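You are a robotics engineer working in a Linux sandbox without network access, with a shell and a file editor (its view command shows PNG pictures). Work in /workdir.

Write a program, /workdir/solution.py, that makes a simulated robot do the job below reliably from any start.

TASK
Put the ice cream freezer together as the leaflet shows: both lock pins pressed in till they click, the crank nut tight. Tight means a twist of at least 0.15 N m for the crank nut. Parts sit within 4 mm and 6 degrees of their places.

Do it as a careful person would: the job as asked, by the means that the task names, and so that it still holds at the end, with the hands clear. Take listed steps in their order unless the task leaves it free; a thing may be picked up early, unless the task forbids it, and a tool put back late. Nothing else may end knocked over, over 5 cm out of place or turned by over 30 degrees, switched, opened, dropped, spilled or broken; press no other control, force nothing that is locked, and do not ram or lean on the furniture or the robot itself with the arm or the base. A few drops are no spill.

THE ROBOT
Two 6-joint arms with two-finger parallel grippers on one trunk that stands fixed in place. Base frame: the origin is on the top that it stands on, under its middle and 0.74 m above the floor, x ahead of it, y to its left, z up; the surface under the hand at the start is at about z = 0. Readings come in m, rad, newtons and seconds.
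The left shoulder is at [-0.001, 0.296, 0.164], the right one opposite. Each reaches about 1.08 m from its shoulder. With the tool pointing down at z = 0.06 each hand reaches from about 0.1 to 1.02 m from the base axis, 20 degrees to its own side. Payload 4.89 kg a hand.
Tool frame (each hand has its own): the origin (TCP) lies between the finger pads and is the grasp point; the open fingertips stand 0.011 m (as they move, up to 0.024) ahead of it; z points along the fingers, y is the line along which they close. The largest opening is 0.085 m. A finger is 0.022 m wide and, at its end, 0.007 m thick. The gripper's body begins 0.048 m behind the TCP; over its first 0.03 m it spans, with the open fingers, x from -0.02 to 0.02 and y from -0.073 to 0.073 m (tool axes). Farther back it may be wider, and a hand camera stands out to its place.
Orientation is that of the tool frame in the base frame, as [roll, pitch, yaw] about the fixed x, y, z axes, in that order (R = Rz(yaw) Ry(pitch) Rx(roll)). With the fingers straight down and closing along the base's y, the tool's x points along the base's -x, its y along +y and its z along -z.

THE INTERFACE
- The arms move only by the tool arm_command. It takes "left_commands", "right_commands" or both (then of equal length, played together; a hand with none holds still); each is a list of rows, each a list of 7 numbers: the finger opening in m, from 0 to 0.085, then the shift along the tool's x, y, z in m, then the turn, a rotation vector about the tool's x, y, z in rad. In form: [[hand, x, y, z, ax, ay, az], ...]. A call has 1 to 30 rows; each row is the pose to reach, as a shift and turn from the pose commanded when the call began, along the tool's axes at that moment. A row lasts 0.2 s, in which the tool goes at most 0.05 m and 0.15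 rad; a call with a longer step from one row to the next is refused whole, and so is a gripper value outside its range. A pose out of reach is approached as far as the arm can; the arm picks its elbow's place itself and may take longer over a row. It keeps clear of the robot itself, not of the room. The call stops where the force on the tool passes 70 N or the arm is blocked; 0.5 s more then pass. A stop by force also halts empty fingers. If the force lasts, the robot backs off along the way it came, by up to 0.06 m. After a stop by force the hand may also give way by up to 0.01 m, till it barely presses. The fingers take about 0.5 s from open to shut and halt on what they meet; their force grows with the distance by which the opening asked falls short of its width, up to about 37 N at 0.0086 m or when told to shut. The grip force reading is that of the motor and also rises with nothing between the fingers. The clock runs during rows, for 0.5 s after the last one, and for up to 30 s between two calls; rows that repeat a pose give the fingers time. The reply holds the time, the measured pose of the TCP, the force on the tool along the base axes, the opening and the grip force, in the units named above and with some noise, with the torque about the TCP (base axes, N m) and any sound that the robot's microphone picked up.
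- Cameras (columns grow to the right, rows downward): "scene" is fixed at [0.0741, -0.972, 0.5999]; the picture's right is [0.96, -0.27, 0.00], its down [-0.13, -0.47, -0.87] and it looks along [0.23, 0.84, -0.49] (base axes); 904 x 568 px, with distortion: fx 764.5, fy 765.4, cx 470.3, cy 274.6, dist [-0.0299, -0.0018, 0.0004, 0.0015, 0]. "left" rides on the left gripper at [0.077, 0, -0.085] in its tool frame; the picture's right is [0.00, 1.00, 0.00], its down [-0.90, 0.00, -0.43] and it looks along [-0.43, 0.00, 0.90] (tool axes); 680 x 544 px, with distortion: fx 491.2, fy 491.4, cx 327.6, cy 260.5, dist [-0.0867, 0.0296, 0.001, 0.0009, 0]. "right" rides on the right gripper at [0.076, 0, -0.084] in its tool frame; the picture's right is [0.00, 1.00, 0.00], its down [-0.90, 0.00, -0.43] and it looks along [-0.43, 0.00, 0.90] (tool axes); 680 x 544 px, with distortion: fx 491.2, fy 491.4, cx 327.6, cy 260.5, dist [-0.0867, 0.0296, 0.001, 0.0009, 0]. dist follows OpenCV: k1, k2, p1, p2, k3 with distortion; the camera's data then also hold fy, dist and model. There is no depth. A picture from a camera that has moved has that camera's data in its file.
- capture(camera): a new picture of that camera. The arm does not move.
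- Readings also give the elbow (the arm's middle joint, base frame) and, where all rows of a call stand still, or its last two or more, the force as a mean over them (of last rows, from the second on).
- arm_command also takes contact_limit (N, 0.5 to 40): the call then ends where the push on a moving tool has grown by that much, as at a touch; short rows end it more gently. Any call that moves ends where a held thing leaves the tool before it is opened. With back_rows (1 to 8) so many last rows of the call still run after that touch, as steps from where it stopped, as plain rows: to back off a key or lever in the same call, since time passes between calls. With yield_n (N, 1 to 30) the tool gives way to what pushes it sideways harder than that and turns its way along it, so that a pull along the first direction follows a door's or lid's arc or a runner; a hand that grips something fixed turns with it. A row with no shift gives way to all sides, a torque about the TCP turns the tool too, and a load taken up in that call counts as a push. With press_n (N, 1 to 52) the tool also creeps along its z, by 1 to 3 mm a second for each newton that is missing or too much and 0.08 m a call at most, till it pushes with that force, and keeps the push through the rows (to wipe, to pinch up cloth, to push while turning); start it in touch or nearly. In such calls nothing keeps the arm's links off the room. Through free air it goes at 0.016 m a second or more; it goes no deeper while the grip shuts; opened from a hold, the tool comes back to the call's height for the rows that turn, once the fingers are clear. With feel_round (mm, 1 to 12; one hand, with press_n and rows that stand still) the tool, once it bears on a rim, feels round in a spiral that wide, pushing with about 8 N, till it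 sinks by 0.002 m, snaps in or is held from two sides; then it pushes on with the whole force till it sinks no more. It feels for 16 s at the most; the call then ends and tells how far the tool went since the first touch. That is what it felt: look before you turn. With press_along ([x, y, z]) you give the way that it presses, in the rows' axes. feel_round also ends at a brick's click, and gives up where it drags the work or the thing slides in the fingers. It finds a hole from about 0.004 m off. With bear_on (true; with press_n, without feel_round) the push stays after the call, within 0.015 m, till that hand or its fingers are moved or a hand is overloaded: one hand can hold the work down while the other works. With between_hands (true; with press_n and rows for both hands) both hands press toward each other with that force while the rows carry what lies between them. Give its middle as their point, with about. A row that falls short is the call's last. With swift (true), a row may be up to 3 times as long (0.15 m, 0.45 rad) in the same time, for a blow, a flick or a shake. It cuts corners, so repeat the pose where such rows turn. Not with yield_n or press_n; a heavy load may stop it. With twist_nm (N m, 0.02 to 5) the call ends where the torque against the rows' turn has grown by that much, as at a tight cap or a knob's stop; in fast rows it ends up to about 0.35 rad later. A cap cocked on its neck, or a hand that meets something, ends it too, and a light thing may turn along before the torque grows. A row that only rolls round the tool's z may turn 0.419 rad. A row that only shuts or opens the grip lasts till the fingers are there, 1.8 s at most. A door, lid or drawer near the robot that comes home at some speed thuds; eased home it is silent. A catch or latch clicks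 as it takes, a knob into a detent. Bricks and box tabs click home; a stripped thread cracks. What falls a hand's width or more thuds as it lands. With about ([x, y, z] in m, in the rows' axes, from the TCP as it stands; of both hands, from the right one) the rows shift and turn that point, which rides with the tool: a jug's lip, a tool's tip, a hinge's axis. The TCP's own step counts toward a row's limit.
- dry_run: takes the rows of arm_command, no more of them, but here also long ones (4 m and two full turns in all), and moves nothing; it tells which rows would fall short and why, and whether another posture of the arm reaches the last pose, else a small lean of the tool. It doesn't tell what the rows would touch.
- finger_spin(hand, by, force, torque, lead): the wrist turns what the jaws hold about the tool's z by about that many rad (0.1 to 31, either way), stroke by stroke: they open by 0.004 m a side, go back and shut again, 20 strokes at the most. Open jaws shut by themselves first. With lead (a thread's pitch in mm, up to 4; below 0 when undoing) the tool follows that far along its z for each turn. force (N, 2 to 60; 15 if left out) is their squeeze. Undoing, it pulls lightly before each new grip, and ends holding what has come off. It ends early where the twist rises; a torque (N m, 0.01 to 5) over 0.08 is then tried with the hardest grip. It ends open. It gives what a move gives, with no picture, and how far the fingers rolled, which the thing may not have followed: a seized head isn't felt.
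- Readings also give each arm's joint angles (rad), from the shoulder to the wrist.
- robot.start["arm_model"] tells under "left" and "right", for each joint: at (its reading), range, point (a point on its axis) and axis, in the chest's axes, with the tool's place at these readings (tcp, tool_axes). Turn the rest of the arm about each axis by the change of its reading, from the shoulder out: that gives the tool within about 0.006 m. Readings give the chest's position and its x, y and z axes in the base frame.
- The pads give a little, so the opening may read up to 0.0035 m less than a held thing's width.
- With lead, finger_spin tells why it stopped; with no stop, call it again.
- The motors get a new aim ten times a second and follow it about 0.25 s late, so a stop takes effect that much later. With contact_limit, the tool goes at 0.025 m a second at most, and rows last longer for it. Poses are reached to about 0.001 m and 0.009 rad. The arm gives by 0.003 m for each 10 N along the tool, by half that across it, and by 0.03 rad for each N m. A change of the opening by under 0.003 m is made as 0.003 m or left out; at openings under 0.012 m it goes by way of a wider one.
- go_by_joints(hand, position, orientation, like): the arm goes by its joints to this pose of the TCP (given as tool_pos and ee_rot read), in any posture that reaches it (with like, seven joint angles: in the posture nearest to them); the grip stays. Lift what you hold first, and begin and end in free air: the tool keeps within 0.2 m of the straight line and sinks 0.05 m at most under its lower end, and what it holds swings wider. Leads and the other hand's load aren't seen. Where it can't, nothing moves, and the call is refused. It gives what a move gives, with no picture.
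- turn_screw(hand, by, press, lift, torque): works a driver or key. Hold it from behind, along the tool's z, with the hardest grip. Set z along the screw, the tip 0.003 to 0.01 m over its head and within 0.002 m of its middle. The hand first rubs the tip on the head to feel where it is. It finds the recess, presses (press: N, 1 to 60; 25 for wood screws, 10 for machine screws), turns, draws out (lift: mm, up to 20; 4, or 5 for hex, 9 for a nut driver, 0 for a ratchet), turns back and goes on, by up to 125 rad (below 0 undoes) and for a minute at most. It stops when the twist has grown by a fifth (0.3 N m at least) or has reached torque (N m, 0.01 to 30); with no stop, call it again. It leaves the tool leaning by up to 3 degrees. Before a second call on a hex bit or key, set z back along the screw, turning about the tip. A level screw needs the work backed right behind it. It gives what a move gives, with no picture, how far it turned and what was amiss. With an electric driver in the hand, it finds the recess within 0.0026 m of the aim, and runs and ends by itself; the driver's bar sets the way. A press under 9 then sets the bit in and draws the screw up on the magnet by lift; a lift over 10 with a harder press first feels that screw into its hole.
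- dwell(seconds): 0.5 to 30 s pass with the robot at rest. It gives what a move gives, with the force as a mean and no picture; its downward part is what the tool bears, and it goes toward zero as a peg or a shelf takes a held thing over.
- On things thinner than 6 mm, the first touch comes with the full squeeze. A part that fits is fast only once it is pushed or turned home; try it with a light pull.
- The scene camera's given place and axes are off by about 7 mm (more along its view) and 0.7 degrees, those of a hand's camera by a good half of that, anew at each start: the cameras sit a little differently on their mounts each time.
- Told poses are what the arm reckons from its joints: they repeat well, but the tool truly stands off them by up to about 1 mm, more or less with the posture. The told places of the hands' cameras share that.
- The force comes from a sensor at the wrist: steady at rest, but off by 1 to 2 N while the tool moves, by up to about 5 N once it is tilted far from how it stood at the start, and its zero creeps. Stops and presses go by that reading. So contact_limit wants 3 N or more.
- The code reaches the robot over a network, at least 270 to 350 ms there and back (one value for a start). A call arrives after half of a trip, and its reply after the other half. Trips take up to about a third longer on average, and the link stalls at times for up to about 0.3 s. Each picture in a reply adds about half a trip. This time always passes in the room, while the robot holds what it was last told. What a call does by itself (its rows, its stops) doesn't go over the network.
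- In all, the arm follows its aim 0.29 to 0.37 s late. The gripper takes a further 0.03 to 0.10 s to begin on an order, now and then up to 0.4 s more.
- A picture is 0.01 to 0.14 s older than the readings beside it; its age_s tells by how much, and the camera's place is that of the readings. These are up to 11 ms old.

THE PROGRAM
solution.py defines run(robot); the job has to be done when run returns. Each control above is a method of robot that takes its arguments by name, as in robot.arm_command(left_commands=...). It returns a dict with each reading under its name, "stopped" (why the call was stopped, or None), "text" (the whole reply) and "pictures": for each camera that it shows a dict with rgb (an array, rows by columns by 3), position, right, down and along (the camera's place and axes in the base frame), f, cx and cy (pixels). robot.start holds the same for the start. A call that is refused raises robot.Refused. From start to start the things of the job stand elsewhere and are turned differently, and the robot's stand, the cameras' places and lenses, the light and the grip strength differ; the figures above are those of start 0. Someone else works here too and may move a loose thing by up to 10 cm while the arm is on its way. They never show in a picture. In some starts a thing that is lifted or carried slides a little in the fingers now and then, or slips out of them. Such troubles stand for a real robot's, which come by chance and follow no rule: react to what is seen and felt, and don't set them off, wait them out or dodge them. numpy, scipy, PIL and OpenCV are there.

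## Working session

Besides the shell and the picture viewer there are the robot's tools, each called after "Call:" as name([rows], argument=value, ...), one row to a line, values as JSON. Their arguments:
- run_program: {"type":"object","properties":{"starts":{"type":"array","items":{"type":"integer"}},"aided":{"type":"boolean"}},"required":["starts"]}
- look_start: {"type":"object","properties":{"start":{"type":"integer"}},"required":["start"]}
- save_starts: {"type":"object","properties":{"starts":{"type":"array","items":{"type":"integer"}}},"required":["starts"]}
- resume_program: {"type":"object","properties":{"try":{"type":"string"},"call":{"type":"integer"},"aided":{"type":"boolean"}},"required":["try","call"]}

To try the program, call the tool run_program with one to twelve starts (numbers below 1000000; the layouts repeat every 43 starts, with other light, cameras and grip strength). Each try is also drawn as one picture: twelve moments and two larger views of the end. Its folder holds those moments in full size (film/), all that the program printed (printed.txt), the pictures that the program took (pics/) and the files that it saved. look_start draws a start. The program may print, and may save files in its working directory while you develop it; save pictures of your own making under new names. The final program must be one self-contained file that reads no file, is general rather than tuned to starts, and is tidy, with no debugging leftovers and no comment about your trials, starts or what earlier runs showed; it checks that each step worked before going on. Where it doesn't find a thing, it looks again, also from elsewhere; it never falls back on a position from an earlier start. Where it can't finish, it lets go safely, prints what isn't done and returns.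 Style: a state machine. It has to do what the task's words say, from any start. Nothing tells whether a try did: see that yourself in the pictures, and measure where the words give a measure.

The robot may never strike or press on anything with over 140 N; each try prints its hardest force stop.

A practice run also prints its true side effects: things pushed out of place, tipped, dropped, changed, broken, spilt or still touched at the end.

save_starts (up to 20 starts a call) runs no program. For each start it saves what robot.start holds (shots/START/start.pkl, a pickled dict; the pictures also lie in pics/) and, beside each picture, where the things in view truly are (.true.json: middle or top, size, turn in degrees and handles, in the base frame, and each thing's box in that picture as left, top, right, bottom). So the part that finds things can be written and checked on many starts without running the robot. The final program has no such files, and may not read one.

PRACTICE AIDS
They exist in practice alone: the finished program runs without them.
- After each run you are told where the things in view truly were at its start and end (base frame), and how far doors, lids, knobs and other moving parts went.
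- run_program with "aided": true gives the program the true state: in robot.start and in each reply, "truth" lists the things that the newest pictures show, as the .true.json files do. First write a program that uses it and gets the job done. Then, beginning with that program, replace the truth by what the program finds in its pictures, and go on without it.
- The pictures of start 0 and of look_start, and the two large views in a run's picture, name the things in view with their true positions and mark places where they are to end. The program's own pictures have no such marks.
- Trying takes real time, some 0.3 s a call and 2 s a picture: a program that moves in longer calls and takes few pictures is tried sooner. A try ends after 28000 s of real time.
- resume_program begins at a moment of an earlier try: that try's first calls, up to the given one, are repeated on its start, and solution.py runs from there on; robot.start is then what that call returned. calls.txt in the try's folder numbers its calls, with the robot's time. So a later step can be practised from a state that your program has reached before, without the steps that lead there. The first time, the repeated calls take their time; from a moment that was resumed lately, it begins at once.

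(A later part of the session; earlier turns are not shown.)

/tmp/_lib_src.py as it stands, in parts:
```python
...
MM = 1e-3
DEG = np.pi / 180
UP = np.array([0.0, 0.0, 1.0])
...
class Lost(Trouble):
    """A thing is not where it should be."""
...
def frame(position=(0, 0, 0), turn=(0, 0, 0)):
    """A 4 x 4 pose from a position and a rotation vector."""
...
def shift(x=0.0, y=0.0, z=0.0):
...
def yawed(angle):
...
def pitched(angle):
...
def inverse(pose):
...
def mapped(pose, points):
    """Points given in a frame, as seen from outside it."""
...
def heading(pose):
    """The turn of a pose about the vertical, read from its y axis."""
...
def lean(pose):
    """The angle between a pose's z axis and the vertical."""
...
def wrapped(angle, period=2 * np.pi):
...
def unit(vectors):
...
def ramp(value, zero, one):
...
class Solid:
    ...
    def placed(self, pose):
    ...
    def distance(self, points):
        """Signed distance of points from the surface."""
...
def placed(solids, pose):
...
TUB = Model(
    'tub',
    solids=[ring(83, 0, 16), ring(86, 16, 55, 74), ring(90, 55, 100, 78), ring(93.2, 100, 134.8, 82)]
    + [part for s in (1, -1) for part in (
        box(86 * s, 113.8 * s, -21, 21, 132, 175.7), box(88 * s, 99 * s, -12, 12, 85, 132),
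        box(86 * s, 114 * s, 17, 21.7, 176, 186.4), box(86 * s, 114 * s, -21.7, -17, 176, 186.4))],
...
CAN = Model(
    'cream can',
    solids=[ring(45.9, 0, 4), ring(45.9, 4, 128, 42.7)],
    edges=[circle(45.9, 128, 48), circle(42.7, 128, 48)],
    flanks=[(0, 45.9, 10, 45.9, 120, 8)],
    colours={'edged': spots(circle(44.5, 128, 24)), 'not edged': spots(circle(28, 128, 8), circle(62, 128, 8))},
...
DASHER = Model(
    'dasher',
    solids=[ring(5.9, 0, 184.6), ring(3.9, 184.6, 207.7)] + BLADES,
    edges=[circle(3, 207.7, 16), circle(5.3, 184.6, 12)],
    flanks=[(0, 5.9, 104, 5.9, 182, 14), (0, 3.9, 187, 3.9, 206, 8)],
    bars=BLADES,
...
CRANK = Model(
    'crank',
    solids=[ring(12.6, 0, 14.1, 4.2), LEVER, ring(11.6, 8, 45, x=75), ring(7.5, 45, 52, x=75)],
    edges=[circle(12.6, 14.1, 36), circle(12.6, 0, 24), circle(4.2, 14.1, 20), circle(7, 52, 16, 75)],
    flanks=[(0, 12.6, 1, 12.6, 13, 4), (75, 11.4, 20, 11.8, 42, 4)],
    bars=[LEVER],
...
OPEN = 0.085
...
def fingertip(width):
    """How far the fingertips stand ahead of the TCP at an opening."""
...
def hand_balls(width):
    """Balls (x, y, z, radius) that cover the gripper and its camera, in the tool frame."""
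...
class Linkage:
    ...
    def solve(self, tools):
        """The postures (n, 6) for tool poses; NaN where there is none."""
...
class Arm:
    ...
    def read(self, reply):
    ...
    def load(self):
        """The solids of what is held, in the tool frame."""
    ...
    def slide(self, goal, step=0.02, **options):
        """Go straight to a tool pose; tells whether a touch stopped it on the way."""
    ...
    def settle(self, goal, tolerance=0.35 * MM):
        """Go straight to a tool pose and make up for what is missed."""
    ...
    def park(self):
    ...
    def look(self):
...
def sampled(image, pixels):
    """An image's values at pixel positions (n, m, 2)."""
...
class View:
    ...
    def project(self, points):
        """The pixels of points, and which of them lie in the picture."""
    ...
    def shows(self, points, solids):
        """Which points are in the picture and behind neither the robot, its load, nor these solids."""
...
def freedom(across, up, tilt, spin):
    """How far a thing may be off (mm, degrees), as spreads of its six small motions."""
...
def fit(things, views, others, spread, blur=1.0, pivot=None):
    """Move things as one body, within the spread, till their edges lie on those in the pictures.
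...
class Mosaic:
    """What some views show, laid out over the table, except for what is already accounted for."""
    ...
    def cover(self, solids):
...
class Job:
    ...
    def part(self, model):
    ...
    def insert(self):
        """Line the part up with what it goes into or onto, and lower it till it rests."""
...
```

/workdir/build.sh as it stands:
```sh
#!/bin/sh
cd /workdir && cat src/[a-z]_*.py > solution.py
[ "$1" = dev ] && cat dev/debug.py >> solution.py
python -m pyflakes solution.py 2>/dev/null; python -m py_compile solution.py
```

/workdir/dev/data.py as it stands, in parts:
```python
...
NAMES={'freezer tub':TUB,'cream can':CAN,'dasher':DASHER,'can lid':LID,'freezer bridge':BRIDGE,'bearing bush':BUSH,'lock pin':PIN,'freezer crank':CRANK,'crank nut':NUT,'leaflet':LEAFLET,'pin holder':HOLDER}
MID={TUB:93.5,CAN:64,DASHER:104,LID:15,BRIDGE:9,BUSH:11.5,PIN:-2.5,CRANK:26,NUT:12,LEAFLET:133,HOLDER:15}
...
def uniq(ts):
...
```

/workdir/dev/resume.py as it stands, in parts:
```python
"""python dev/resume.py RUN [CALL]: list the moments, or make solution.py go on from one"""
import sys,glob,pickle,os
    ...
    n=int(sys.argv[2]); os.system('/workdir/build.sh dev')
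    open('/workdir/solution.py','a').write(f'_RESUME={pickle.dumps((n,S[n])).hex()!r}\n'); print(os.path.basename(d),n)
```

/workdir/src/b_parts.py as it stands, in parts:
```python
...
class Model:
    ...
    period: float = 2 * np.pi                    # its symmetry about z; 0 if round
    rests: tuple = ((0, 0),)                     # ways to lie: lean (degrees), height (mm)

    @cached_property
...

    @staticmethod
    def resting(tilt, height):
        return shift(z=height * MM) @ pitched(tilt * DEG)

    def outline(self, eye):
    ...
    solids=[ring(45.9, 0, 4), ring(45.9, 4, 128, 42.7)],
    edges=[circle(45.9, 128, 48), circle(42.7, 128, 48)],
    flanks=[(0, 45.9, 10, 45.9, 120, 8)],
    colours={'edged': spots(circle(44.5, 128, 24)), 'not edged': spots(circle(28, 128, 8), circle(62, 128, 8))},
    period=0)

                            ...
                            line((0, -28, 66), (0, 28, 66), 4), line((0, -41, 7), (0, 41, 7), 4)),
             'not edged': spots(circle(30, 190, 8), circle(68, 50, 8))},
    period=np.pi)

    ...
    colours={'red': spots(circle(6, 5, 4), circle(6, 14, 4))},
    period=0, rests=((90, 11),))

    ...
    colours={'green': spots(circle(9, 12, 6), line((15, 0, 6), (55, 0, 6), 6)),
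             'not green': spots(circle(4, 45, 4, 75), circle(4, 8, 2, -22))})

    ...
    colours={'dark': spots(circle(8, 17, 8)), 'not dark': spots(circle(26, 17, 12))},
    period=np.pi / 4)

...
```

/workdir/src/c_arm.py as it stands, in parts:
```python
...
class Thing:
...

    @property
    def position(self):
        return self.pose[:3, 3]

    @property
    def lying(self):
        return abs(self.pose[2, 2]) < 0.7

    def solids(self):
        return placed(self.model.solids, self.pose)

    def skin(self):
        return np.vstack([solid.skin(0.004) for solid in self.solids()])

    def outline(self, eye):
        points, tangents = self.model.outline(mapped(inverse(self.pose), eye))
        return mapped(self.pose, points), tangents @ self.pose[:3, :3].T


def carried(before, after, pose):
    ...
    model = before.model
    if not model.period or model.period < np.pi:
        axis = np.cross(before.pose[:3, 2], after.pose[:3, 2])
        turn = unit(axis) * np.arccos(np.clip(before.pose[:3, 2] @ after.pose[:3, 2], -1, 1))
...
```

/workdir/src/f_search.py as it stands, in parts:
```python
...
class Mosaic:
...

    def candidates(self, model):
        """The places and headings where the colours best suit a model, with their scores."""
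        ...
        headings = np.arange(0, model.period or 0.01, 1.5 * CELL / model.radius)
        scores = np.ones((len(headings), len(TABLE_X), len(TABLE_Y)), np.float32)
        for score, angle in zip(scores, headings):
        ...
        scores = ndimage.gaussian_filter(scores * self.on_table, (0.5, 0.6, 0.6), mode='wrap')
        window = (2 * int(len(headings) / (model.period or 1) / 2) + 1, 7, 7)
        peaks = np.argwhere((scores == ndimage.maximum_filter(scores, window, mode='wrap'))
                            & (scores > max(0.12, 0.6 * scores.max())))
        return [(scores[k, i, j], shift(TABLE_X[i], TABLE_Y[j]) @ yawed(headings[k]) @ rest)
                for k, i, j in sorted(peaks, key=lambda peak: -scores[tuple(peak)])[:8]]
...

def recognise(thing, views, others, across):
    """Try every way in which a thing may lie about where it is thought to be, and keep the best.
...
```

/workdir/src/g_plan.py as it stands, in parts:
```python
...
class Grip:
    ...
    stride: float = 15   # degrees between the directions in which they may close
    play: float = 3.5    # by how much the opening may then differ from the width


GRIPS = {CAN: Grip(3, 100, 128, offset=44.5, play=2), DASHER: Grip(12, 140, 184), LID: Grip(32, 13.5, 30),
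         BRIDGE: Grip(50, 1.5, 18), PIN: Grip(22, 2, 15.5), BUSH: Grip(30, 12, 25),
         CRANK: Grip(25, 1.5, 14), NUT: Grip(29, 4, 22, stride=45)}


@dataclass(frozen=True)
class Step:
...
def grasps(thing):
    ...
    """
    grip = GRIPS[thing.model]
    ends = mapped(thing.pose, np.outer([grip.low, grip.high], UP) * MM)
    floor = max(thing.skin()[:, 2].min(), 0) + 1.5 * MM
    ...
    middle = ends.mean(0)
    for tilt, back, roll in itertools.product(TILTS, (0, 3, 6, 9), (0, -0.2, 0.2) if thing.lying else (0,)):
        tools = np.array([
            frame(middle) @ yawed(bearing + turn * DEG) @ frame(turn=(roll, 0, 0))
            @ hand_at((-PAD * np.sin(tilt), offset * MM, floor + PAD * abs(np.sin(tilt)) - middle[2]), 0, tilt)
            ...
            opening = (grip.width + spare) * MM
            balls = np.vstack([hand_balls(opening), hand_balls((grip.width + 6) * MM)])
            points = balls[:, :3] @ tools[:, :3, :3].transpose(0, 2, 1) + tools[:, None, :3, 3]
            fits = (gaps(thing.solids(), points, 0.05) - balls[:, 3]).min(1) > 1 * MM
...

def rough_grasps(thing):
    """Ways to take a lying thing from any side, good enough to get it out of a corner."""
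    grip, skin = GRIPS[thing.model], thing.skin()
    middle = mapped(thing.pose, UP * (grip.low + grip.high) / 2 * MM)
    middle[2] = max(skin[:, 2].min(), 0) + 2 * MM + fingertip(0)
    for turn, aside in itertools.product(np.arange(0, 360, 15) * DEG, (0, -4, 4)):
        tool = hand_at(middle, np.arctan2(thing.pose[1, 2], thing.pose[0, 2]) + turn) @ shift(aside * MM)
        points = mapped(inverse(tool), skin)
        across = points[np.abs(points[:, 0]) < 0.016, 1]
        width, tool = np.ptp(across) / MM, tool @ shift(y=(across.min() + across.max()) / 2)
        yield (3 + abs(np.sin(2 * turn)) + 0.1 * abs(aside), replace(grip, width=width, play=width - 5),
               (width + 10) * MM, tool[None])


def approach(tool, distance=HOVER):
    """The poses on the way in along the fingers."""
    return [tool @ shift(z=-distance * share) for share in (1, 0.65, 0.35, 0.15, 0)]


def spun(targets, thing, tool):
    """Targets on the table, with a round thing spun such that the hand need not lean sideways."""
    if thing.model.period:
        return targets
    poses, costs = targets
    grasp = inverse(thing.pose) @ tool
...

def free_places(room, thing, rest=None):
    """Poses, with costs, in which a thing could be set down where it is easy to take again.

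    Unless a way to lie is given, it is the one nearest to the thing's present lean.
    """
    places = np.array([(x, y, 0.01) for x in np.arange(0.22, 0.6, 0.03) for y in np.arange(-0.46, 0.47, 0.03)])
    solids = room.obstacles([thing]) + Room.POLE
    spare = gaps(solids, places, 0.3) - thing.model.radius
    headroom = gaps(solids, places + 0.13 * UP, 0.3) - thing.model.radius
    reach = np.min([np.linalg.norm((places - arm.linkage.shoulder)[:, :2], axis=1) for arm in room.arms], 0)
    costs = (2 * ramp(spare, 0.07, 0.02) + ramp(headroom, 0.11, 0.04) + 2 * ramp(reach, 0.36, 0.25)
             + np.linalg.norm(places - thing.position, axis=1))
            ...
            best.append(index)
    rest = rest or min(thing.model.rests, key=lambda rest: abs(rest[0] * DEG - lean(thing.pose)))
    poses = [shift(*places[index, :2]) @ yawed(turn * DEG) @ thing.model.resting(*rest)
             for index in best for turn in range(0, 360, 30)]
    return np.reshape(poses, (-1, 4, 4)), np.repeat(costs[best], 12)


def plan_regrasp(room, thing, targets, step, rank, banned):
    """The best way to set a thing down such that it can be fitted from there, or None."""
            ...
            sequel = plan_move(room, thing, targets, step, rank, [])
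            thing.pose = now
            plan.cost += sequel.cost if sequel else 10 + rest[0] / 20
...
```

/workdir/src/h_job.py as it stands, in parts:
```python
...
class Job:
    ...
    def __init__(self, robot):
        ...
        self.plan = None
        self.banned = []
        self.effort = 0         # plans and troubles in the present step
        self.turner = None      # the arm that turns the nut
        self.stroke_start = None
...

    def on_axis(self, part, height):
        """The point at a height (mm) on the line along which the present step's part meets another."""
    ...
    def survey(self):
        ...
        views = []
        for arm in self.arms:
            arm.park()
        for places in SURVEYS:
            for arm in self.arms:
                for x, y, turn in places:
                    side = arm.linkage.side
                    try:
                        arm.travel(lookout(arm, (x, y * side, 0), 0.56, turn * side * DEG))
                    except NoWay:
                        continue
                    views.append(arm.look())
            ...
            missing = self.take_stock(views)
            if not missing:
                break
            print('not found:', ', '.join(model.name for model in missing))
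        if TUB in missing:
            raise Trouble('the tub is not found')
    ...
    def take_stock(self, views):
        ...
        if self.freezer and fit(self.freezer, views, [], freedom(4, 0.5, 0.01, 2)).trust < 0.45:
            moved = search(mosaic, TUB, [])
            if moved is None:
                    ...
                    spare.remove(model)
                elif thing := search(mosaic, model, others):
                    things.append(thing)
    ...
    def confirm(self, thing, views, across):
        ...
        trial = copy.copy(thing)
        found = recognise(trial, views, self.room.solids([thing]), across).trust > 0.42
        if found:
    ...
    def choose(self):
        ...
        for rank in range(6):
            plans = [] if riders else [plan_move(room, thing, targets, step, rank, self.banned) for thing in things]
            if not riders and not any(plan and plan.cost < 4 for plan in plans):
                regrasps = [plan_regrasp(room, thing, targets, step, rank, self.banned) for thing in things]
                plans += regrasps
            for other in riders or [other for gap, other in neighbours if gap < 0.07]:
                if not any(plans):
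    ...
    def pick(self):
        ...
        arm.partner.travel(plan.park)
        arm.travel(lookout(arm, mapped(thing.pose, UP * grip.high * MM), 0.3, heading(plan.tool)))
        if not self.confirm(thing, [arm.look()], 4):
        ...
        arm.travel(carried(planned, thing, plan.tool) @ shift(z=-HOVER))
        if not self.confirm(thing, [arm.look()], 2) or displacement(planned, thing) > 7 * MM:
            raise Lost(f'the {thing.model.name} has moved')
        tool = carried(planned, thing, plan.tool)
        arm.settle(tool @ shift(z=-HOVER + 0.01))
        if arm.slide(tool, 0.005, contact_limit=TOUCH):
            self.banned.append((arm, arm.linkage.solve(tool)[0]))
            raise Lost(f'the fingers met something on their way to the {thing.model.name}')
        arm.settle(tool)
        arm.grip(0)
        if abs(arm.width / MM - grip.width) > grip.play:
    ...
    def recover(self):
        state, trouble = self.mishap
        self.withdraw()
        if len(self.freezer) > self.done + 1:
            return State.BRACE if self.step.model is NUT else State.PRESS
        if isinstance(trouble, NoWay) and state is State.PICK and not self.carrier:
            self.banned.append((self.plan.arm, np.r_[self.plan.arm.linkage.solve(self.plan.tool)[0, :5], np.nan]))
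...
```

View /workdir/dev/v.png

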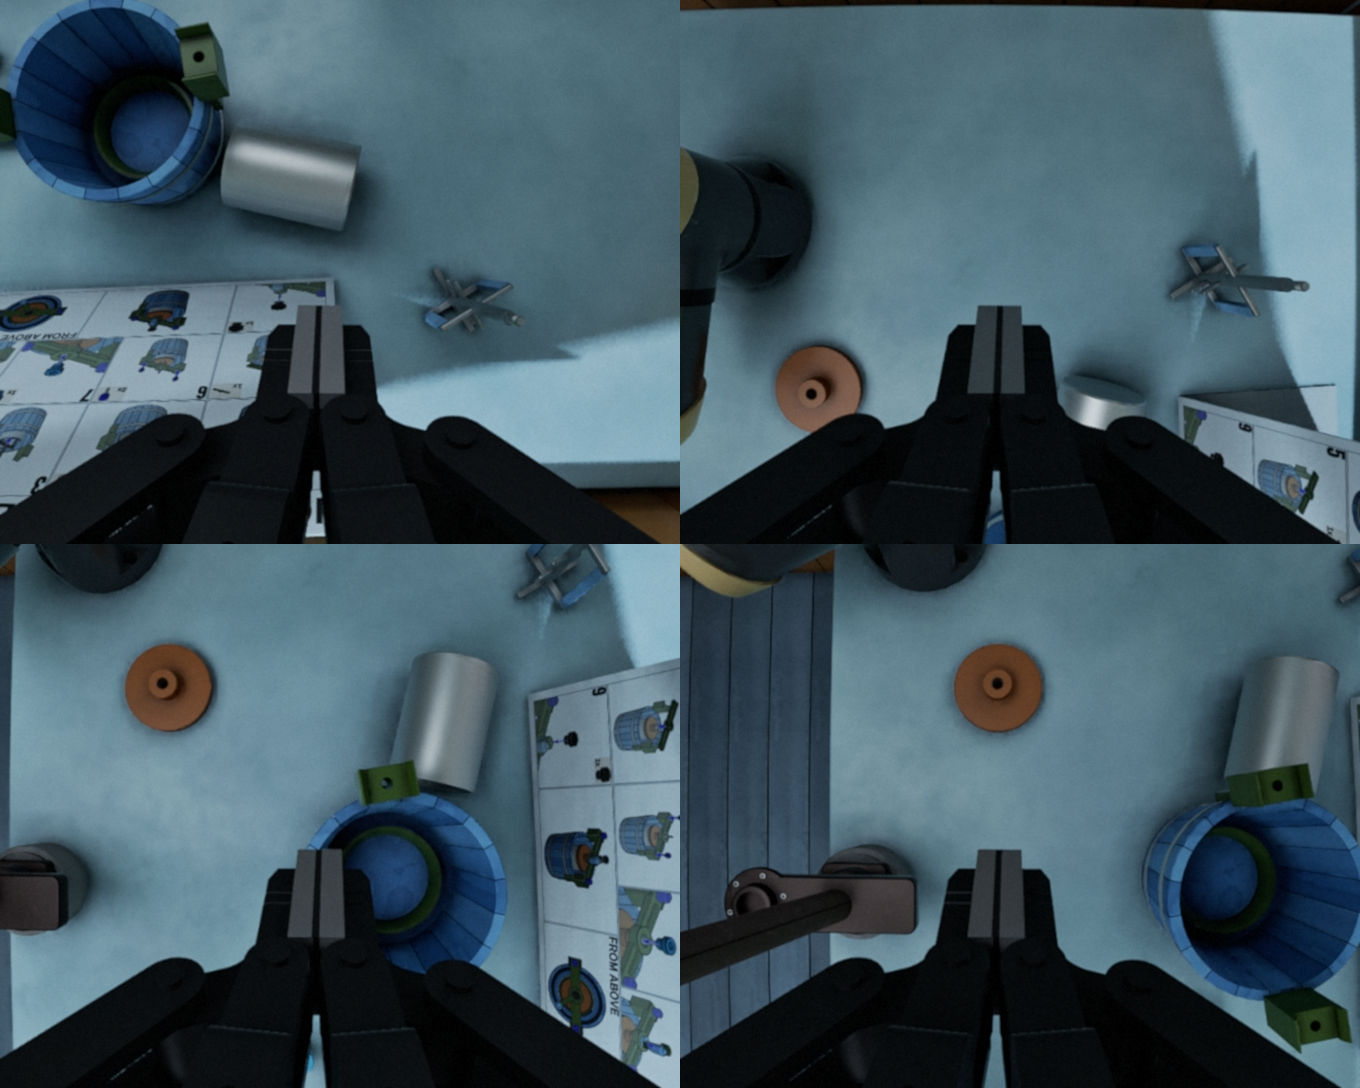

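```bash
cd /workdir && cp -r src /tmp/src_before_falls && cat dev/ed.py && python - <<'E'
import sys; sys.path.insert(0,'dev')
from ed import Ed
e=Ed('src/b_parts.py')
e.rep('''    rests: tuple = ((0, 0),)                     # ways to lie: lean (degrees), height (mm)
''','''    rests: tuple = ((0, 0),)                     # ways to lie: lean (degrees), height (mm), perhaps a roll
    falls: tuple = ()                            # further ways to lie, after a fall
    fallen_colours: dict = None                  # for those, if the other colours do not suit
''')
e.rep('''    @staticmethod
    def resting(tilt, height):
        return shift(z=height * MM) @ pitched(tilt * DEG)
''','''    @property
    def small(self):
        return self.radius < 0.03

    @staticmethod
    def resting(tilt, height, roll=0):
        return shift(z=height * MM) @ pitched(tilt * DEG) @ yawed(roll * DEG)

    def colours_in(self, rest):
        return self.fallen_colours if self.fallen_colours and rest in self.falls else self.colours
''')
e.rep('''    edges=[circle(45.9, 128, 48), circle(42.7, 128, 48)],
    flanks=[(0, 45.9, 10, 45.9, 120, 8)],
    colours={'edged': spots(circle(44.5, 128, 24)), 'not edged': spots(circle(28, 128, 8), circle(62, 128, 8))},
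    period=0)''','''    edges=[circle(45.9, 128, 48), circle(42.7, 128, 48), circle(45.7, 0.5, 24)],
    flanks=[(0, 45.9, 10, 45.9, 120, 8)],
    colours={'edged': spots(circle(44.5, 128, 24)), 'not edged': spots(circle(28, 128, 8), circle(62, 128, 8))},
    period=0, falls=((90, 46),),
    fallen_colours={'edged': spots(*(line((0, y, 0), (0, y, 128), 6) for y in (-46, 46)),
                                   *([part[4:12] for part in circle(45.5, z, 16)] for z in (0, 128))),
                    'not edged': spots(*(line((0, y, 0), (0, y, 128), 3) for y in (-75, 75)),
                                       *(line((-33, y, 20), (-33, y, 108), 3) for y in (-31, 31)),
                                       *(line((-30, -40, z), (-30, 40, z), 3) for z in (-25, 153)))})''')
e.rep('''             'not edged': spots(circle(30, 190, 8), circle(68, 50, 8))},
    period=np.pi)''','''             'not edged': spots(circle(30, 190, 8), circle(68, 50, 8))},
    period=np.pi, falls=((100, 38.2, 60), (100, 38.2, -60)))''')
e.rep("period=0, rests=((90, 11),))","period=0, rests=((90, 11),), falls=((132, 18.2), (180, 19.5)))")
e.rep("'not green': spots(circle(4, 45, 4, 75), circle(4, 8, 2, -22))})","'not green': spots(circle(4, 45, 4, 75), circle(4, 8, 2, -22))},\n    falls=((90, 12.6, 90), (90, 12.6, -90)))")
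e.rep("    period=np.pi / 4)","    period=np.pi / 4, falls=((68, 8), (90, 14.1), (180, 24)))")
e.save()

e=Ed('src/c_arm.py')
e.rep('''    def solids(self):
        return placed(self.model.solids, self.pose)
''','''    @property
    def bearing(self):
        """Its turn about the vertical; that of its axis if it is lying."""
        return np.arctan2(self.pose[1, 2], self.pose[0, 2]) if self.lying else heading(self.pose)

    @property
    def rest(self):
        """The way to lie that is nearest to its pose."""
        return min(self.model.rests + self.model.falls, key=lambda rest: (
            abs(rest[0] * DEG - lean(self.pose)), -self.model.resting(*rest)[2, :3] @ self.pose[2, :3]))

    @property
    def fallen(self):
        return self.rest in self.model.falls

    def solids(self):
        return placed(self.model.solids, self.pose)
''')
e.rep("    if not model.period or model.period < np.pi:\n","    if before.lying or model.period < np.pi:\n")
e.save()

e=Ed('src/f_search.py')
e.between("    def candidates(self, model):","        scores = np.ones(",'''    def candidates(self, model, rest):
        """The poses in which the colours best suit a model that lies in this way, with their scores."""
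        colours, pose = model.colours_in(rest), model.resting(*rest)
        if rest in model.falls:
            pose = frame(-mapped(pose, spots(model.outline(UP))).mean(0) * (1, 1, 0)) @ pose
        groups, layers = [], {}
        for name, points in colours.items():
            group = []
            for point in mapped(pose, points):
                key = name, max(round(point[2] / CELL), 0)
                if key not in layers:
                    layer = self.layer(name.split()[-1], key[1] * CELL)
                    layer = np.nan_to_num(1 - layer, nan=0.7) if 'not' in name else np.nan_to_num(layer, nan=0.2)
                    layers[key] = np.pad(layer, 60)
                group.append((point, layers[key]))
            groups.append(group)
        period, radius = (2 * np.pi, 0.07) if rest in model.falls else (model.period, model.radius)
        headings = np.arange(0, period or 0.01, 1.5 * CELL / radius)
''')
e.rep("int(len(headings) / (model.period or 1) / 2)","int(len(headings) / (period or 1) / 2)")
e.rep("@ yawed(headings[k]) @ rest)","@ yawed(headings[k]) @ pose)")
s=open('src/f_search.py').read()
e.save()
s=open('src/f_search.py').read()
s=s[:s.index('def recognise(')]+'''def recognise(thing, rests, views, others, across):
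    """Try the ways in which a thing may lie about where it is thought to be, and keep the best.

    The way that it is thought to lie gives way only to a clearly better one.
    """
    model = thing.model
    middle = next(iter(model.colours_in(thing.rest).values())).mean(0)
    place = mapped(thing.pose, middle) * (1, 1, 0)
    floors = {0}
    for solid in others:
        top = solid.pose[2, 3] + solid.half[2]
        if solid.pose[2, 2] > 0.99 and top < 0.035 and model.small \\
                and solid.distance(place[None] + UP * solid.pose[2, 3])[0] < 0.008:
            floors.add(round(top / (2 * MM)) * 2 * MM)
    tries = []
    for rest, floor in itertools.product(rests, floors):
        if not model.small and rest[0] != thing.rest[0]:
            continue
        if rest[0] % 180 == 0:
            turns, tilt = {0, model.period / 2}, 0.01
            spin = min(6 * MM / model.radius / DEG, 20) if model.period else 0.01
        elif model.small:
            turns, tilt, spin = np.arange(12) * 30 * DEG, 0.01, 20
        else:
            turns, tilt, spin = (0, np.pi), 2 * bool(model.period), 4
        for turn in turns:
            pose = yawed(thing.bearing + turn) @ model.resting(*rest)
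            trial = Thing(model, frame(place - mapped(pose, middle) * (1, 1, 0) + UP * floor) @ pose)
            favour = 1.2 if displacement(thing, trial) < 3 * MM else 1
            pivot = None if model.small else mapped(trial.pose, middle)
            match = fit([trial], views, others, freedom(across, 1, tilt, spin), 1.2, pivot)
            tries.append((match.merit * favour, match, trial))
    _, match, best = max(tries, key=lambda entry: entry[0])
    thing.pose = best.pose
    return match


def search(mosaic, model, rests, others):
    """The thing of this model that the mosaic's views show, if there is one."""
    best, least = None, 1.65
    for rest in rests[:1] if model.small else rests:
        for score, pose in mosaic.candidates(model, rest):
            thing = Thing(model, pose)
            quality = score + 2 * recognise(thing, rests, mosaic.views, others, 5).trust
            if quality > least:
                best, least = thing, quality
    return best
'''
s=s.replace("pivot = None if model.small else mapped(trial.pose, middle)","pivot = mapped(trial.pose, middle) if trial.lying and not model.small else None")
open('src/f_search.py','w').write(s)
E
cat dev/t_search.py dev/x25.py dev/x30.py | cut -c1-240
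```

```text
class Ed:
    def __init__(s,p): s.p='/workdir/'+p; s.s=open(s.p).read()
    def rep(s,a,b,n=1):
        assert s.s.count(a)==n,(a,s.s.count(a)); s.s=s.s.replace(a,b); return s
    def between(s,a,b,new):
        i=s.s.index(a); j=s.s.index(b,i+1); s.s=s.s[:i]+new+s.s[j:]; return s
    def save(s): open(s.p,'w').write(s.s)
import sys; sys.path.insert(0,'/workdir/dev')
from data import *
for n in ([int(a) for a in sys.argv[1:]] or sorted(SETS)):
    room,views,tt,ms,_=load(n); t0=time.time(); M=Mosaic(views); others=[]; line=[]
    tt=tt+[true_thing(t) for t in uniq(truth(n)) if NAMES[t['name']] not in [x.model for x in tt]]
    for group in SEARCH_ORDER:
        c=len(others)
        for m in group:
            T=[t for t in tt if t.model is m]
            def err(th): return min([np.linalg.norm(th.position-t.position)/MM+(lean(inverse(t.pose)@th.pose)>.3)*100+(m.period>1 and abs(wrapped(heading(t.pose)-heading(th.pose),m.period))>.1)*1000 for t in T]+[9999])
            F=[]
            for sc,pose in M.candidates(m):
                th=Thing(m,pose); F.append((sc+2*recognise(th,views,others,5).trust,th))
            F.sort(key=lambda f:-f[0]); bad=[f for f in F if err(f[1])>6]
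            if F and F[0][0]>1.65:
                others+=F[0][1].solids(); line.append(f'{m.name[-4:]} {F[0][0]:.2f} e{err(F[0][1]):.1f}'+(f' ({bad[0][0]:.2f})' if bad and bad[0] is not F[0] else ''))
            else: line.append(f'{m.name} NONE {F[0][0] if F else 0:.2f}'+('' if not T else f' e{err(F[0][1]):.1f}' if F else ' !!'))
        M.cover(others[c:])
    print(n,f'{time.time()-t0:.0f}s',' | '.join(line),flush=True)
import sys; sys.path.insert(0,'/workdir/dev')
from looks import *
V=looks(sys.argv[1]); ns=[n for n in V if n<27]; vs=[V[n] for n in ns]; m=Mosaic(vs); print(m.table_ends())
cells=np.stack(np.broadcast_arrays(TABLE_X[:,None],TABLE_Y,0),-1); tot=0;w=0
for v in vs:
    px,ins=v.project(cells); tot=tot+ins[...,None]*sampled(v.image,px); w=w+ins[...,None]
im=(tot/np.maximum(w,1))[::-1,::-1,::-1]; t=np.nan_to_num(m.layer('table',0),nan=.5)[::-1,::-1]*255
cv2.imwrite('/workdir/dev/v.png',cv2.resize(np.vstack([im,np.dstack([t]*3)]).astype(np.uint8),None,fx=2.4,fy=2.4))
import sys; sys.path.insert(0,'/workdir/dev')
from data import *
from scipy.spatial import ConvexHull
rng=np.random.default_rng(0)
for m in (DASHER,CRANK,NUT,LID,BRIDGE,PIN,BUSH):
    sk=np.vstack([s.skin(.002) for s in m.solids]); P=rng.uniform(sk.min(0),sk.max(0),(400000,3)); c=P[gaps(m.solids,P)<0].mean(0)
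    H=ConvexHull(sk); V=sk[H.vertices]
    U=unit(rng.normal(size=(3000,3))); h=lambda U:(-(V-c)@U.T).max(0)   # U: up in the thing's frame
    for k in range(400):
        low=V[(-(V-c)@U.T).argmax(0)]-c; g=-low-U*(-low*U).sum(1)[:,None]; U=unit(U-unit(g)*.02*(1-k/400))
    out={}
    for u in U:
        tilt=np.arccos(u[2])/DEG; roll=np.arctan2(u[1],-u[0])/DEG
        key=(round(tilt/2)*2, 0 if m.period<1 or tilt<3 or tilt>177 else round(wrapped(roll*DEG,m.period)/DEG/3)*3)
        out.setdefault(key,[]).append(-(V@u).min())
    print(m.name,(c*1e3).round(1),[(k,round(np.mean(v)*1e3,1),len(v)*100//3000) for k,v in sorted(out.items()) if len(v)>15])
```

```bash
cd /workdir && python - <<'E'
import sys; sys.path.insert(0,'dev')
from ed import Ed
e=Ed('src/g_plan.py')
e.rep('''    play: float = 3.5    # by how much the opening may then differ from the width
''','''    play: float = 3.5    # by how much the opening may then differ from the width
    along: float = 0     # where that axis lies along the part's x

    def ends(self, thing):
        return mapped(thing.pose, np.array([(self.along, 0, self.low), (self.along, 0, self.high)]) * MM)
''')
e.rep('''NUT: Grip(29, 4, 22, stride=45)}
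''','''NUT: Grip(29, 4, 22, stride=45)}
LYING_GRIPS = {**GRIPS, CAN: Grip(7, 108, 128, offset=42.5, play=5), DASHER: Grip(12, 120, 170),
               CRANK: Grip(23, 22, 46, along=75)}
''')
e.between("    grip = GRIPS[thing.model]\n    ends","    for tilt, back, roll",'''    grip = (LYING_GRIPS if thing.lying else GRIPS)[thing.model]
    ends = grip.ends(thing)
    middle = ends.mean(0)
    floor = max(1.5 * MM, thing.skin()[:, 2].min() + 1.5 * MM, middle[2] - 17 * MM if thing.lying else ends[:, 2].min())
''')
e.rep("frame(middle) @ yawed(bearing + turn * DEG)","frame(middle) @ yawed(thing.bearing + turn * DEG)")
e.rep('''            balls = np.vstack([hand_balls(opening), hand_balls((grip.width + 6) * MM)])
''','''            balls = np.vstack([hand_balls((grip.width + 6) * MM)]
                              + [hand_balls(opening) - (0, 0, behind, 0) for behind in (0, 0.02, 0.04)])
''')
e.between("def rough_grasps(thing):","def approach(",'''def rough_grasps(thing):
    """Ways to take a lying thing from straight above, good enough to get it out of a corner."""
    grip, skin = LYING_GRIPS[thing.model], thing.skin()
    if thing.model is CAN:
        for aside, turn in itertools.product((0, -8, 8, -16, 16, -24, 24), (0, np.pi)):
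            place = mapped(thing.pose, UP * (56 + aside) * MM) + UP * (17 * MM + fingertip(OPEN))
            yield 3 + 0.15 * abs(aside), Grip(82, 40, 70, play=4), OPEN, hand_at(place, thing.bearing + turn)[None]
        return
    middle = grip.ends(thing).mean(0)
    middle[2] = max(skin[:, 2].min(), 0) + 2 * MM + fingertip(0)
    for turn, aside in itertools.product(np.arange(0, 360, 15) * DEG, (0, -4, 4)):
        tool = hand_at(middle, thing.bearing + turn) @ shift(aside * MM)
        points = mapped(inverse(tool), skin)
        across = points[np.abs(points[:, 0]) < 0.016, 1]
        width, tool = np.ptp(across) / MM, tool @ shift(y=(across.min() + across.max()) / 2)
        if width < 60:
            yield (3 + abs(np.sin(2 * turn)) + 0.1 * abs(aside), replace(grip, width=width, play=width - 5),
                   (width + 10) * MM, tool[None])


''')
e.rep('''    if thing.model.period:
        return targets
''','''    if thing.model.period >= np.pi:
        return targets
''')
e.between("def free_places(","    solids = room.obstacles",'''def free_places(room, thing, rest=None):
    """Poses, with costs, in which a thing could be set down where it is easy to take again.

    Unless a way to lie is given, it is the one nearest to the thing's present pose.
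    """
    resting = thing.model.resting(*(rest or thing.rest))
    footprint = Thing(thing.model, resting).skin() * (1, 1, 0)
    middle = (footprint.min(0) + footprint.max(0)) / 2
    radius = np.linalg.norm(footprint - middle, axis=1).max()
    places = np.array([(x, y, 0.01) for x in np.arange(0.22, 0.6, 0.03) for y in np.arange(-0.46, 0.47, 0.03)])
''')
e.rep("0.3) - thing.model.radius","0.3) - radius",2)
e.between("    rest = rest or min(","    return np.reshape(poses",'''    poses = [shift(*places[index, :2]) @ yawed(turn * DEG) @ frame(-middle) @ resting
             for index in best for turn in range(0, 360, 30)]
''')
e.between("def plan_regrasp(","            thing.pose = now",'''def plan_onward(room, thing, targets, step, rank, banned):
    """The best way to fit a thing or, if it has fallen, to set it up first; or None."""
    if thing.fallen:
        targets, step = free_places(room, thing, thing.model.rests[0]), None
    return plan_move(room, thing, targets, step, rank, banned)


def plan_regrasp(room, thing, targets, step, rank, banned):
    """The best way to set a thing down such that it can be taken onward from there, or None."""
    now, plans = thing.pose, []
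    for rest in sorted(thing.model.falls if thing.fallen else thing.model.rests):
        poses, costs = free_places(room, thing, rest)
        for _ in range(6 if len(poses) else 0):
            plan = plan_move(room, thing, (poses, costs), None, rank, banned)
            if plan is None:
                break
            thing.pose = plan.target
            sequel = plan_onward(room, thing, targets, step, rank, [])
''')
e.save()

e=Ed('src/h_job.py')
e.rep('''        self.banned = []
        self.effort = 0 ''','''        self.banned = []
        self.upset = set()      # kinds of things that may have fallen
        self.effort = 0 ''')
e.rep('''    def on_axis(self''','''    def rests(self, model):
        return model.rests + model.falls * (model in self.upset)

    def on_axis(self''')
e.rep('''        for arm in self.arms:
            arm.park()
        for places in SURVEYS:
            for arm in self.arms:
                for x, y, turn in places:
                    side = arm.linkage.side
''','''        for arm in self.arms:
            arm.park()
            if not arm.held and arm.opening < OPEN:
                arm.grip(OPEN)
        for places in SURVEYS:
            for arm in self.arms:
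                for x, y, turn in places:
                    side = arm.linkage.side
                    x, y = arm.chance.normal((x, y), min(0.008 * self.effort, 0.05))
''')
e.rep('''            if not missing:
                break
            print('not found:', ', '.join(model.name for model in missing))
''','''            if missing:
                print('not found:', ', '.join(model.name for model in missing))
                self.upset.update(missing)
            elif self.effort < PATIENCE / 2:
                break
''')
e.rep("moved = search(mosaic, TUB, [])","moved = search(mosaic, TUB, TUB.rests, [])")
e.rep("search(mosaic, model, others)","search(mosaic, model, self.rests(model), others)")
e.rep("found = recognise(trial, views, self.room.solids([thing]), across).trust > 0.42","found = recognise(trial, self.rests(thing.model), views, self.room.solids([thing]), across).trust > 0.42")
e.rep('''            plans = [] if riders else [plan_move(room, thing, targets, step, rank, self.banned) for thing in things]
            if not riders and not any(plan and plan.cost < 4 for plan in plans):
                regrasps = [plan_regrasp(room, thing, targets, step, rank, self.banned) for thing in things]
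                plans += regrasps
''','''            plans = []
            for planner in () if riders else (plan_onward, plan_regrasp):
                if not any(plan and plan.cost < 4 for plan in plans):
                    plans += [planner(room, thing, targets, step, rank, self.banned) for thing in things]
''')
e.rep("lookout(arm, mapped(thing.pose, UP * grip.high * MM), 0.3,","lookout(arm, grip.ends(thing)[1], 0.3,")
e.rep('''        if not self.confirm(thing, [arm.look()], 2) or displacement(planned, thing) > 7 * MM:
            raise Lost(f'the {thing.model.name} has moved')
''','''        if not self.confirm(thing, [arm.look()], 2):
            raise Lost(f'the {thing.model.name} has moved')
        if displacement(planned, thing) > 7 * MM:
            return State.CHOOSE
''')
e.rep('''        if arm.slide(tool, 0.005, contact_limit=TOUCH):
            self.banned.append((arm, arm.linkage.solve(tool)[0]))
            raise Lost(f'the fingers met something on their way to the {thing.model.name}')
        arm.settle(tool)
''','''        if not arm.slide(tool, 0.005, contact_limit=TOUCH):
            arm.settle(tool)
        elif np.linalg.norm((tool - arm.tool)[:3, 3]) > 4 * MM:
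            self.banned.append((arm, arm.linkage.solve(tool)[0]))
            raise Lost(f'the fingers met something on their way to the {thing.model.name}')
''')
e.rep('''        state, trouble = self.mishap
        self.withdraw()
''','''        state, trouble = self.mishap
        self.withdraw()
        if isinstance(trouble, Lost) and self.plan:
            self.upset.add(self.plan.thing.model)
''')
e.save()
E
./build.sh dev; export OMP_NUM_THREADS=1 OPENBLAS_NUM_THREADS=1; cat > dev/x31.py <<'E'
import sys; sys.path.insert(0,'/workdir/dev')
from looks import *
run=sys.argv[1]; a,b=int(sys.argv[2]),int(sys.argv[3]); m=NAMES[sys.argv[4]]
V=looks(run); vs=[V[n] for n in V if a<=n<=b]; M=Mosaic(vs)
L={l['n']:l for l in pickle.load(open(glob.glob(f'/workdir/runs/{run}*')[0]+'/looks.pkl','rb'))[1]}
print({(tuple(t['centre']),t['yaw'],t['tilt']) for v in vs for t in L[v.n]['truth'] if t['name']==sys.argv[4]})
others=[s for t in vs[0].room.things if t.model in SEARCH_ORDER[0]+SEARCH_ORDER[1] for s in t.solids()]; M.cover(others)
rests=m.rests+m.falls; best=[]
for rest in rests[:1] if m.small else rests:
    t0=time.time(); C=M.candidates(m,rest); print(rest,f'{time.time()-t0:.1f}s')
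    for sc,p in C:
        th=Thing(m,p); mt=recognise(th,rests,vs,others,5); best.append((sc+2*mt.trust,th))
        print(f'  {sc:.2f} {mt.share:.2f}/{mt.count} q{sc+2*mt.trust:.2f}',(mapped(th.pose,(.0373*(m is CRANK),0,MID[m]*MM))*1e3).round(),round(th.bearing/DEG),th.rest,round(lean(th.pose)/DEG))
th=max(best,key=lambda b:b[0])[1]
ims=[]
for v in vs:
    try: ims.append(crop(v,[th],others=others,size=330))
    except Exception: pass
grid(ims[:8],4)
E
python dev/x31.py 036_start23 50 70 'cream can'
```

```text
{((0.452, 0.181, 0.046), -12.0, 90)}
(0, 0) 0.1s
  0.61 0.27/130 q1.15 [184. 200.  64.] 0 (0, 0) 0
  0.38 0.25/106 q0.90 [145. 423.  64.] 0 (0, 0) 0
  0.38 0.21/310 q0.82 [ 440. -347.   63.] 0 (0, 0) 0
  0.38 0.22/82 q0.85 [ 186. -609.   64.] 0 (0, 0) 0
  0.37 0.25/133 q0.89 [ 119. -332.   63.] 0 (0, 0) 0
(90, 46) 1.1s
  0.50 0.58/176 q1.61 [451. 182.  47.] -102 (90, 46) 90
  0.50 0.65/155 q1.71 [451. 181.  47.] 77 (90, 46) 90
  0.42 0.22/239 q0.89 [ 358. -230.   46.] -90 (90, 46) 90
  0.42 0.58/176 q1.52 [451. 182.  47.] -102 (90, 46) 90
  0.41 0.23/269 q0.87 [ 358. -230.   46.] 92 (90, 46) 90
  0.41 0.28/143 q0.97 [ 443. -366.   47.] -92 (90, 46) 90
  0.41 0.29/283 q0.99 [ 455. -365.   48.] 92 (90, 46) 90
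  0.39 0.20/62 q0.84 [ 104. -414.   46.] -98 (90, 46) 90
```

View /workdir/dev/v.png

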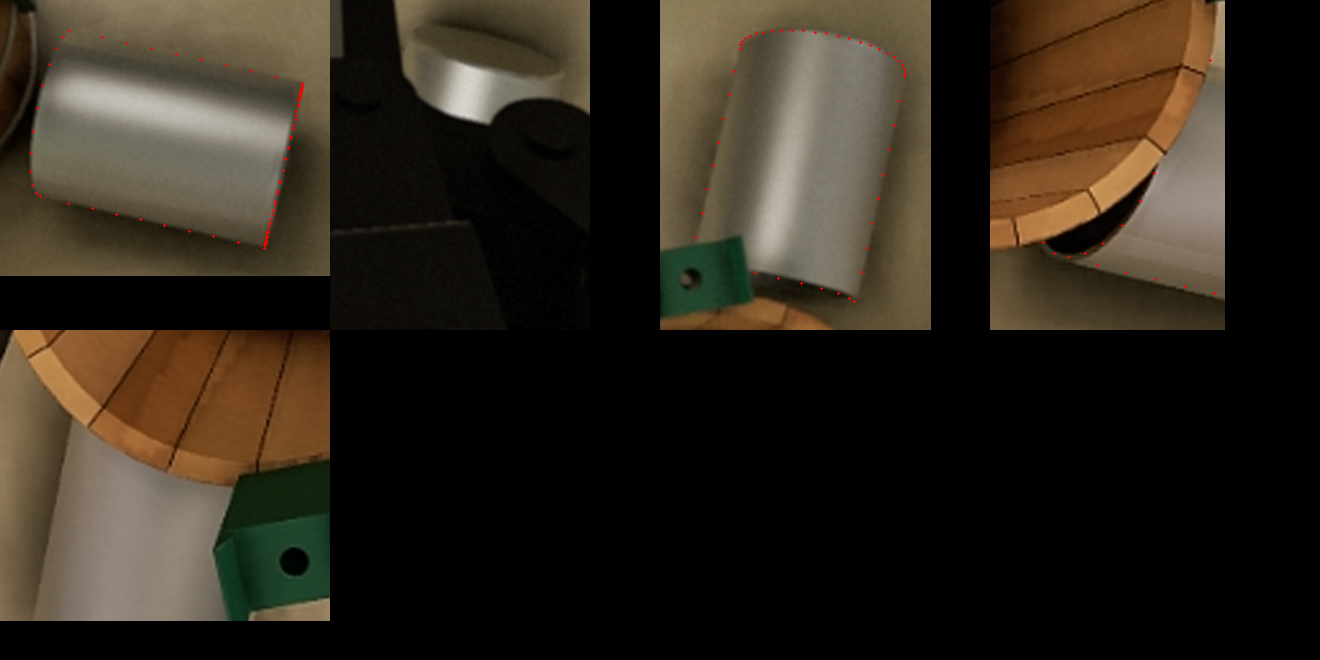

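```bash
cd /workdir && python - <<'E'
import sys; sys.path.insert(0,'dev')
from ed import Ed
e=Ed('src/f_search.py')
e.rep("turns, tilt, spin = (0, np.pi), 2 * bool(model.period), 4","turns, tilt, spin = (0,), 2 * bool(model.period), 4")
e.rep('''    thing.pose = best.pose
    return match
''','''    thing.pose = best.pose
    if model is CAN and thing.lying:
        flipped = Thing(CAN, thing.pose @ shift(z=128 * MM) @ frame(turn=(np.pi, 0, 0)))
        if hollowness(flipped, views, others) > hollowness(thing, views, others) + 0.2:
            thing.pose = flipped.pose
    return match
''')
e.rep('''def recognise(''','''def hollowness(can, views, others):
    """Whether the end that is taken for a can's mouth looks hollow (up to 1) or flat (down to -1)."""
    points = mapped(can.pose, spots(circle(15, 128.5, 6), circle(28, 128.5, 12), circle(38, 128.5, 18)))
    total, weight = 0, 0.1
    for view in views:
        facing = unit(view.pose[:3, 3] - points[0]) @ can.pose[:3, 2]
        seen = view.shows(points, others)
        if facing > 0.2 and seen.sum() > 8:
            logs = np.log(view.image.mean(2) + 8)
            values = sampled(logs, view.project(points[None, seen])[0]) - np.median(logs)
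            hollow = max(ramp(values.std(), 0.07, 0.17), ramp(values.mean(), -0.7, -1.2))
            total, weight = total + (2 * hollow - 1) * facing * seen.mean(), weight + facing * seen.mean()
    return total / weight


def recognise(''')
e.between("    best, least = None, 1.65","    return best",'''    best, least = None, 1.65
    for rest in rests[:1] if model.small else rests:
        for score, pose in mosaic.candidates(model, rest):
            thing = Thing(model, pose)
            quality = score + 0.2 * (rest in model.falls) + 2 * recognise(thing, rests, mosaic.views, others, 5).trust
            if quality > least:
                best, least = thing, quality
''')
e.save()
e=Ed('src/b_parts.py')
e.rep("circle(45.7, 0.5, 24)]","circle(45.7, 0.5, 32)]").save()
e=Ed('dev/resume.py')
e.rep("pickle.dumps((n,S[n]))","pickle.dumps((int(sys.argv[-1]),S[n]))").save()
E
./build.sh dev; export OMP_NUM_THREADS=1 OPENBLAS_NUM_THREADS=1; python dev/x31.py 036_start23 50 70 'cream can' | tail -8 | head -4
cat > dev/t_search.py <<'E'
import sys; sys.path.insert(0,'/workdir/dev')
from data import *
FALL='-f' in sys.argv
for n in ([int(a) for a in sys.argv[1:] if a!='-f'] or sorted(SETS)):
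    room,views,tt,ms,_=load(n); t0=time.time(); M=Mosaic(views); others=[]; line=[]
    tt=tt+[true_thing(t) for t in uniq(truth(n)) if NAMES[t['name']] not in [x.model for x in tt]]
    for group in SEARCH_ORDER:
        c=len(others)
        for m in group:
            T=[t for t in tt if t.model is m]; rests=m.rests+m.falls*FALL
            def err(th): return min([np.linalg.norm(th.position-t.position)/MM+(lean(inverse(t.pose)@th.pose)>.3)*100+(m.period>1 and abs(wrapped(heading(t.pose)-heading(th.pose),m.period))>.1)*1000 for t in T]+[9999])
            F=[]
            for rest in rests[:1] if m.small else rests:
                for sc,pose in M.candidates(m,rest):
                    th=Thing(m,pose); F.append((sc+.2*(rest in m.falls)+2*recognise(th,rests,views,others,5).trust,th))
            F.sort(key=lambda f:-f[0]); bad=[f for f in F if err(f[1])>6]
            if F and F[0][0]>1.65:
                others+=F[0][1].solids(); line.append(f'{m.name[-4:]} {F[0][0]:.2f} e{err(F[0][1]):.1f}'+(f' ({bad[0][0]:.2f}{"F"*bad[0][1].fallen})' if bad and bad[0] is not F[0] else ''))
            else: line.append(f'{m.name} NONE {F[0][0] if F else 0:.2f}'+('' if not T else f' e{err(F[0][1]):.1f}' if F else ' !!'))
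        M.cover(others[c:])
    print(n,f'{time.time()-t0:.0f}s',' | '.join(l for l in line if l[:4] in(' can','sher','rank',' nut',' pin') or 'NONE' in l),flush=True)
E
python dev/t_search.py -f 0 1 2 3 4 6 > /tmp/a.txt & python dev/t_search.py -f 9 14 17 19 20 23 24 > /tmp/b.txt; wait; cat /tmp/a.txt /tmp/b.txt
```

```text
  0.51 0.64/164 q1.72 [451. 181.  47.] 77 (90, 46) 90
  0.49 0.58/184 q1.59 [451. 182.  47.] -102 (90, 46) 90
  0.42 0.22/281 q0.88 [ 357. -231.   46.] 91 (90, 46) 90
  0.42 0.22/253 q0.87 [ 358. -231.   47.] 90 (90, 46) 90
0 34s  can 2.15 e0.7 (1.24F) | sher 1.89 e1.2 (1.34F) | rank 2.60 e0.9 (2.04F) |  pin 2.15 e1.4 |  pin 2.08 e1.2 |  nut 2.56 e1.1 (1.54F)
1 33s  can 2.17 e0.6 (1.18F) | sher 2.06 e0.6 (1.37F) | rank 2.51 e1.0 (2.10F) |  pin 2.11 e0.5 |  pin 2.05 e0.1 |  nut 2.59 e0.6 (1.41F)
2 34s  can 1.94 e1.8 (1.34F) | sher 1.91 e1.7 (1.40F) | rank 2.52 e0.4 (2.12F) |  pin 2.17 e1.1 |  pin 2.02 e1.5 |  nut 2.49 e0.8 (1.72F)
9 27s  can 2.06 e1.1 (1.24F) | sher 1.87 e1.0 (1.43F) | rank 2.50 e2.6 (2.04F) |  pin 2.22 e1.1 |  pin 2.16 e0.7 |  nut 2.38 e1.3 (1.52F)
14 33s  can 2.08 e0.9 (1.34) | sher 2.06 e0.4 (1.39F) | rank 2.26 e2.1 (1.97F) |  pin 2.09 e1.9 |  pin 1.99 e1.4 |  nut 2.40 e2.2 (1.66F)
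17 37s  can 1.89 e2.2 (1.09F) | sher 1.90 e1.5 (1.42F) | rank 2.60 e1.1 (2.10F) |  pin 2.21 e0.6 |  pin 1.89 e1.7 |  nut 2.41 e2.0 (1.71F)
19 37s  can 2.23 e1.0 (1.84F) | sher 1.91 e0.8 (1.44F) | rank 2.44 e0.9 (1.99F) |  pin 2.22 e0.4 |  pin 2.15 e0.8 |  nut 2.60 e0.9 (1.68F)
20 37s  can 2.12 e1.3 (1.29F) | sher 2.08 e0.7 (1.72) | rank 2.52 e1.4 (2.13F) |  pin 2.18 e2.3 |  pin 2.09 e1.1 |  nut 2.58 e1.0 (1.61F)
23 34s  can 1.91 e1.9 (1.48F) | sher 1.77 e2.4 (1.58F) | rank 2.59 e0.8 (2.03F) |  pin 2.27 e1.3 |  pin 2.21 e2.2 |  nut 2.37 e1.3 (1.53F)
24 29s  can 2.03 e1.0 (1.28F) | sher 1.89 e1.6 (1.48F) | rank 2.50 e0.8 (2.12F) |  pin 2.16 e0.2 |  pin 1.80 e0.8 |  nut 2.67 e0.3Traceback (most recent call last):
  File "/workdir/dev/t_search.py", line 5, in <module>
    room,views,tt,ms,_=load(n); t0=time.time(); M=Mosaic(views); others=[]; line=[]
                       ~~~~^^^
  File "/workdir/dev/data.py", line 23, in load
    out,st,tr=pickle.load(open(SETS[n],'rb')); rb=Rb(); rb.start=st; room=Room(); A={h:Arm(rb,h,room) for h in('left','right')}
                               ~~~~^^^
KeyError: 3
```

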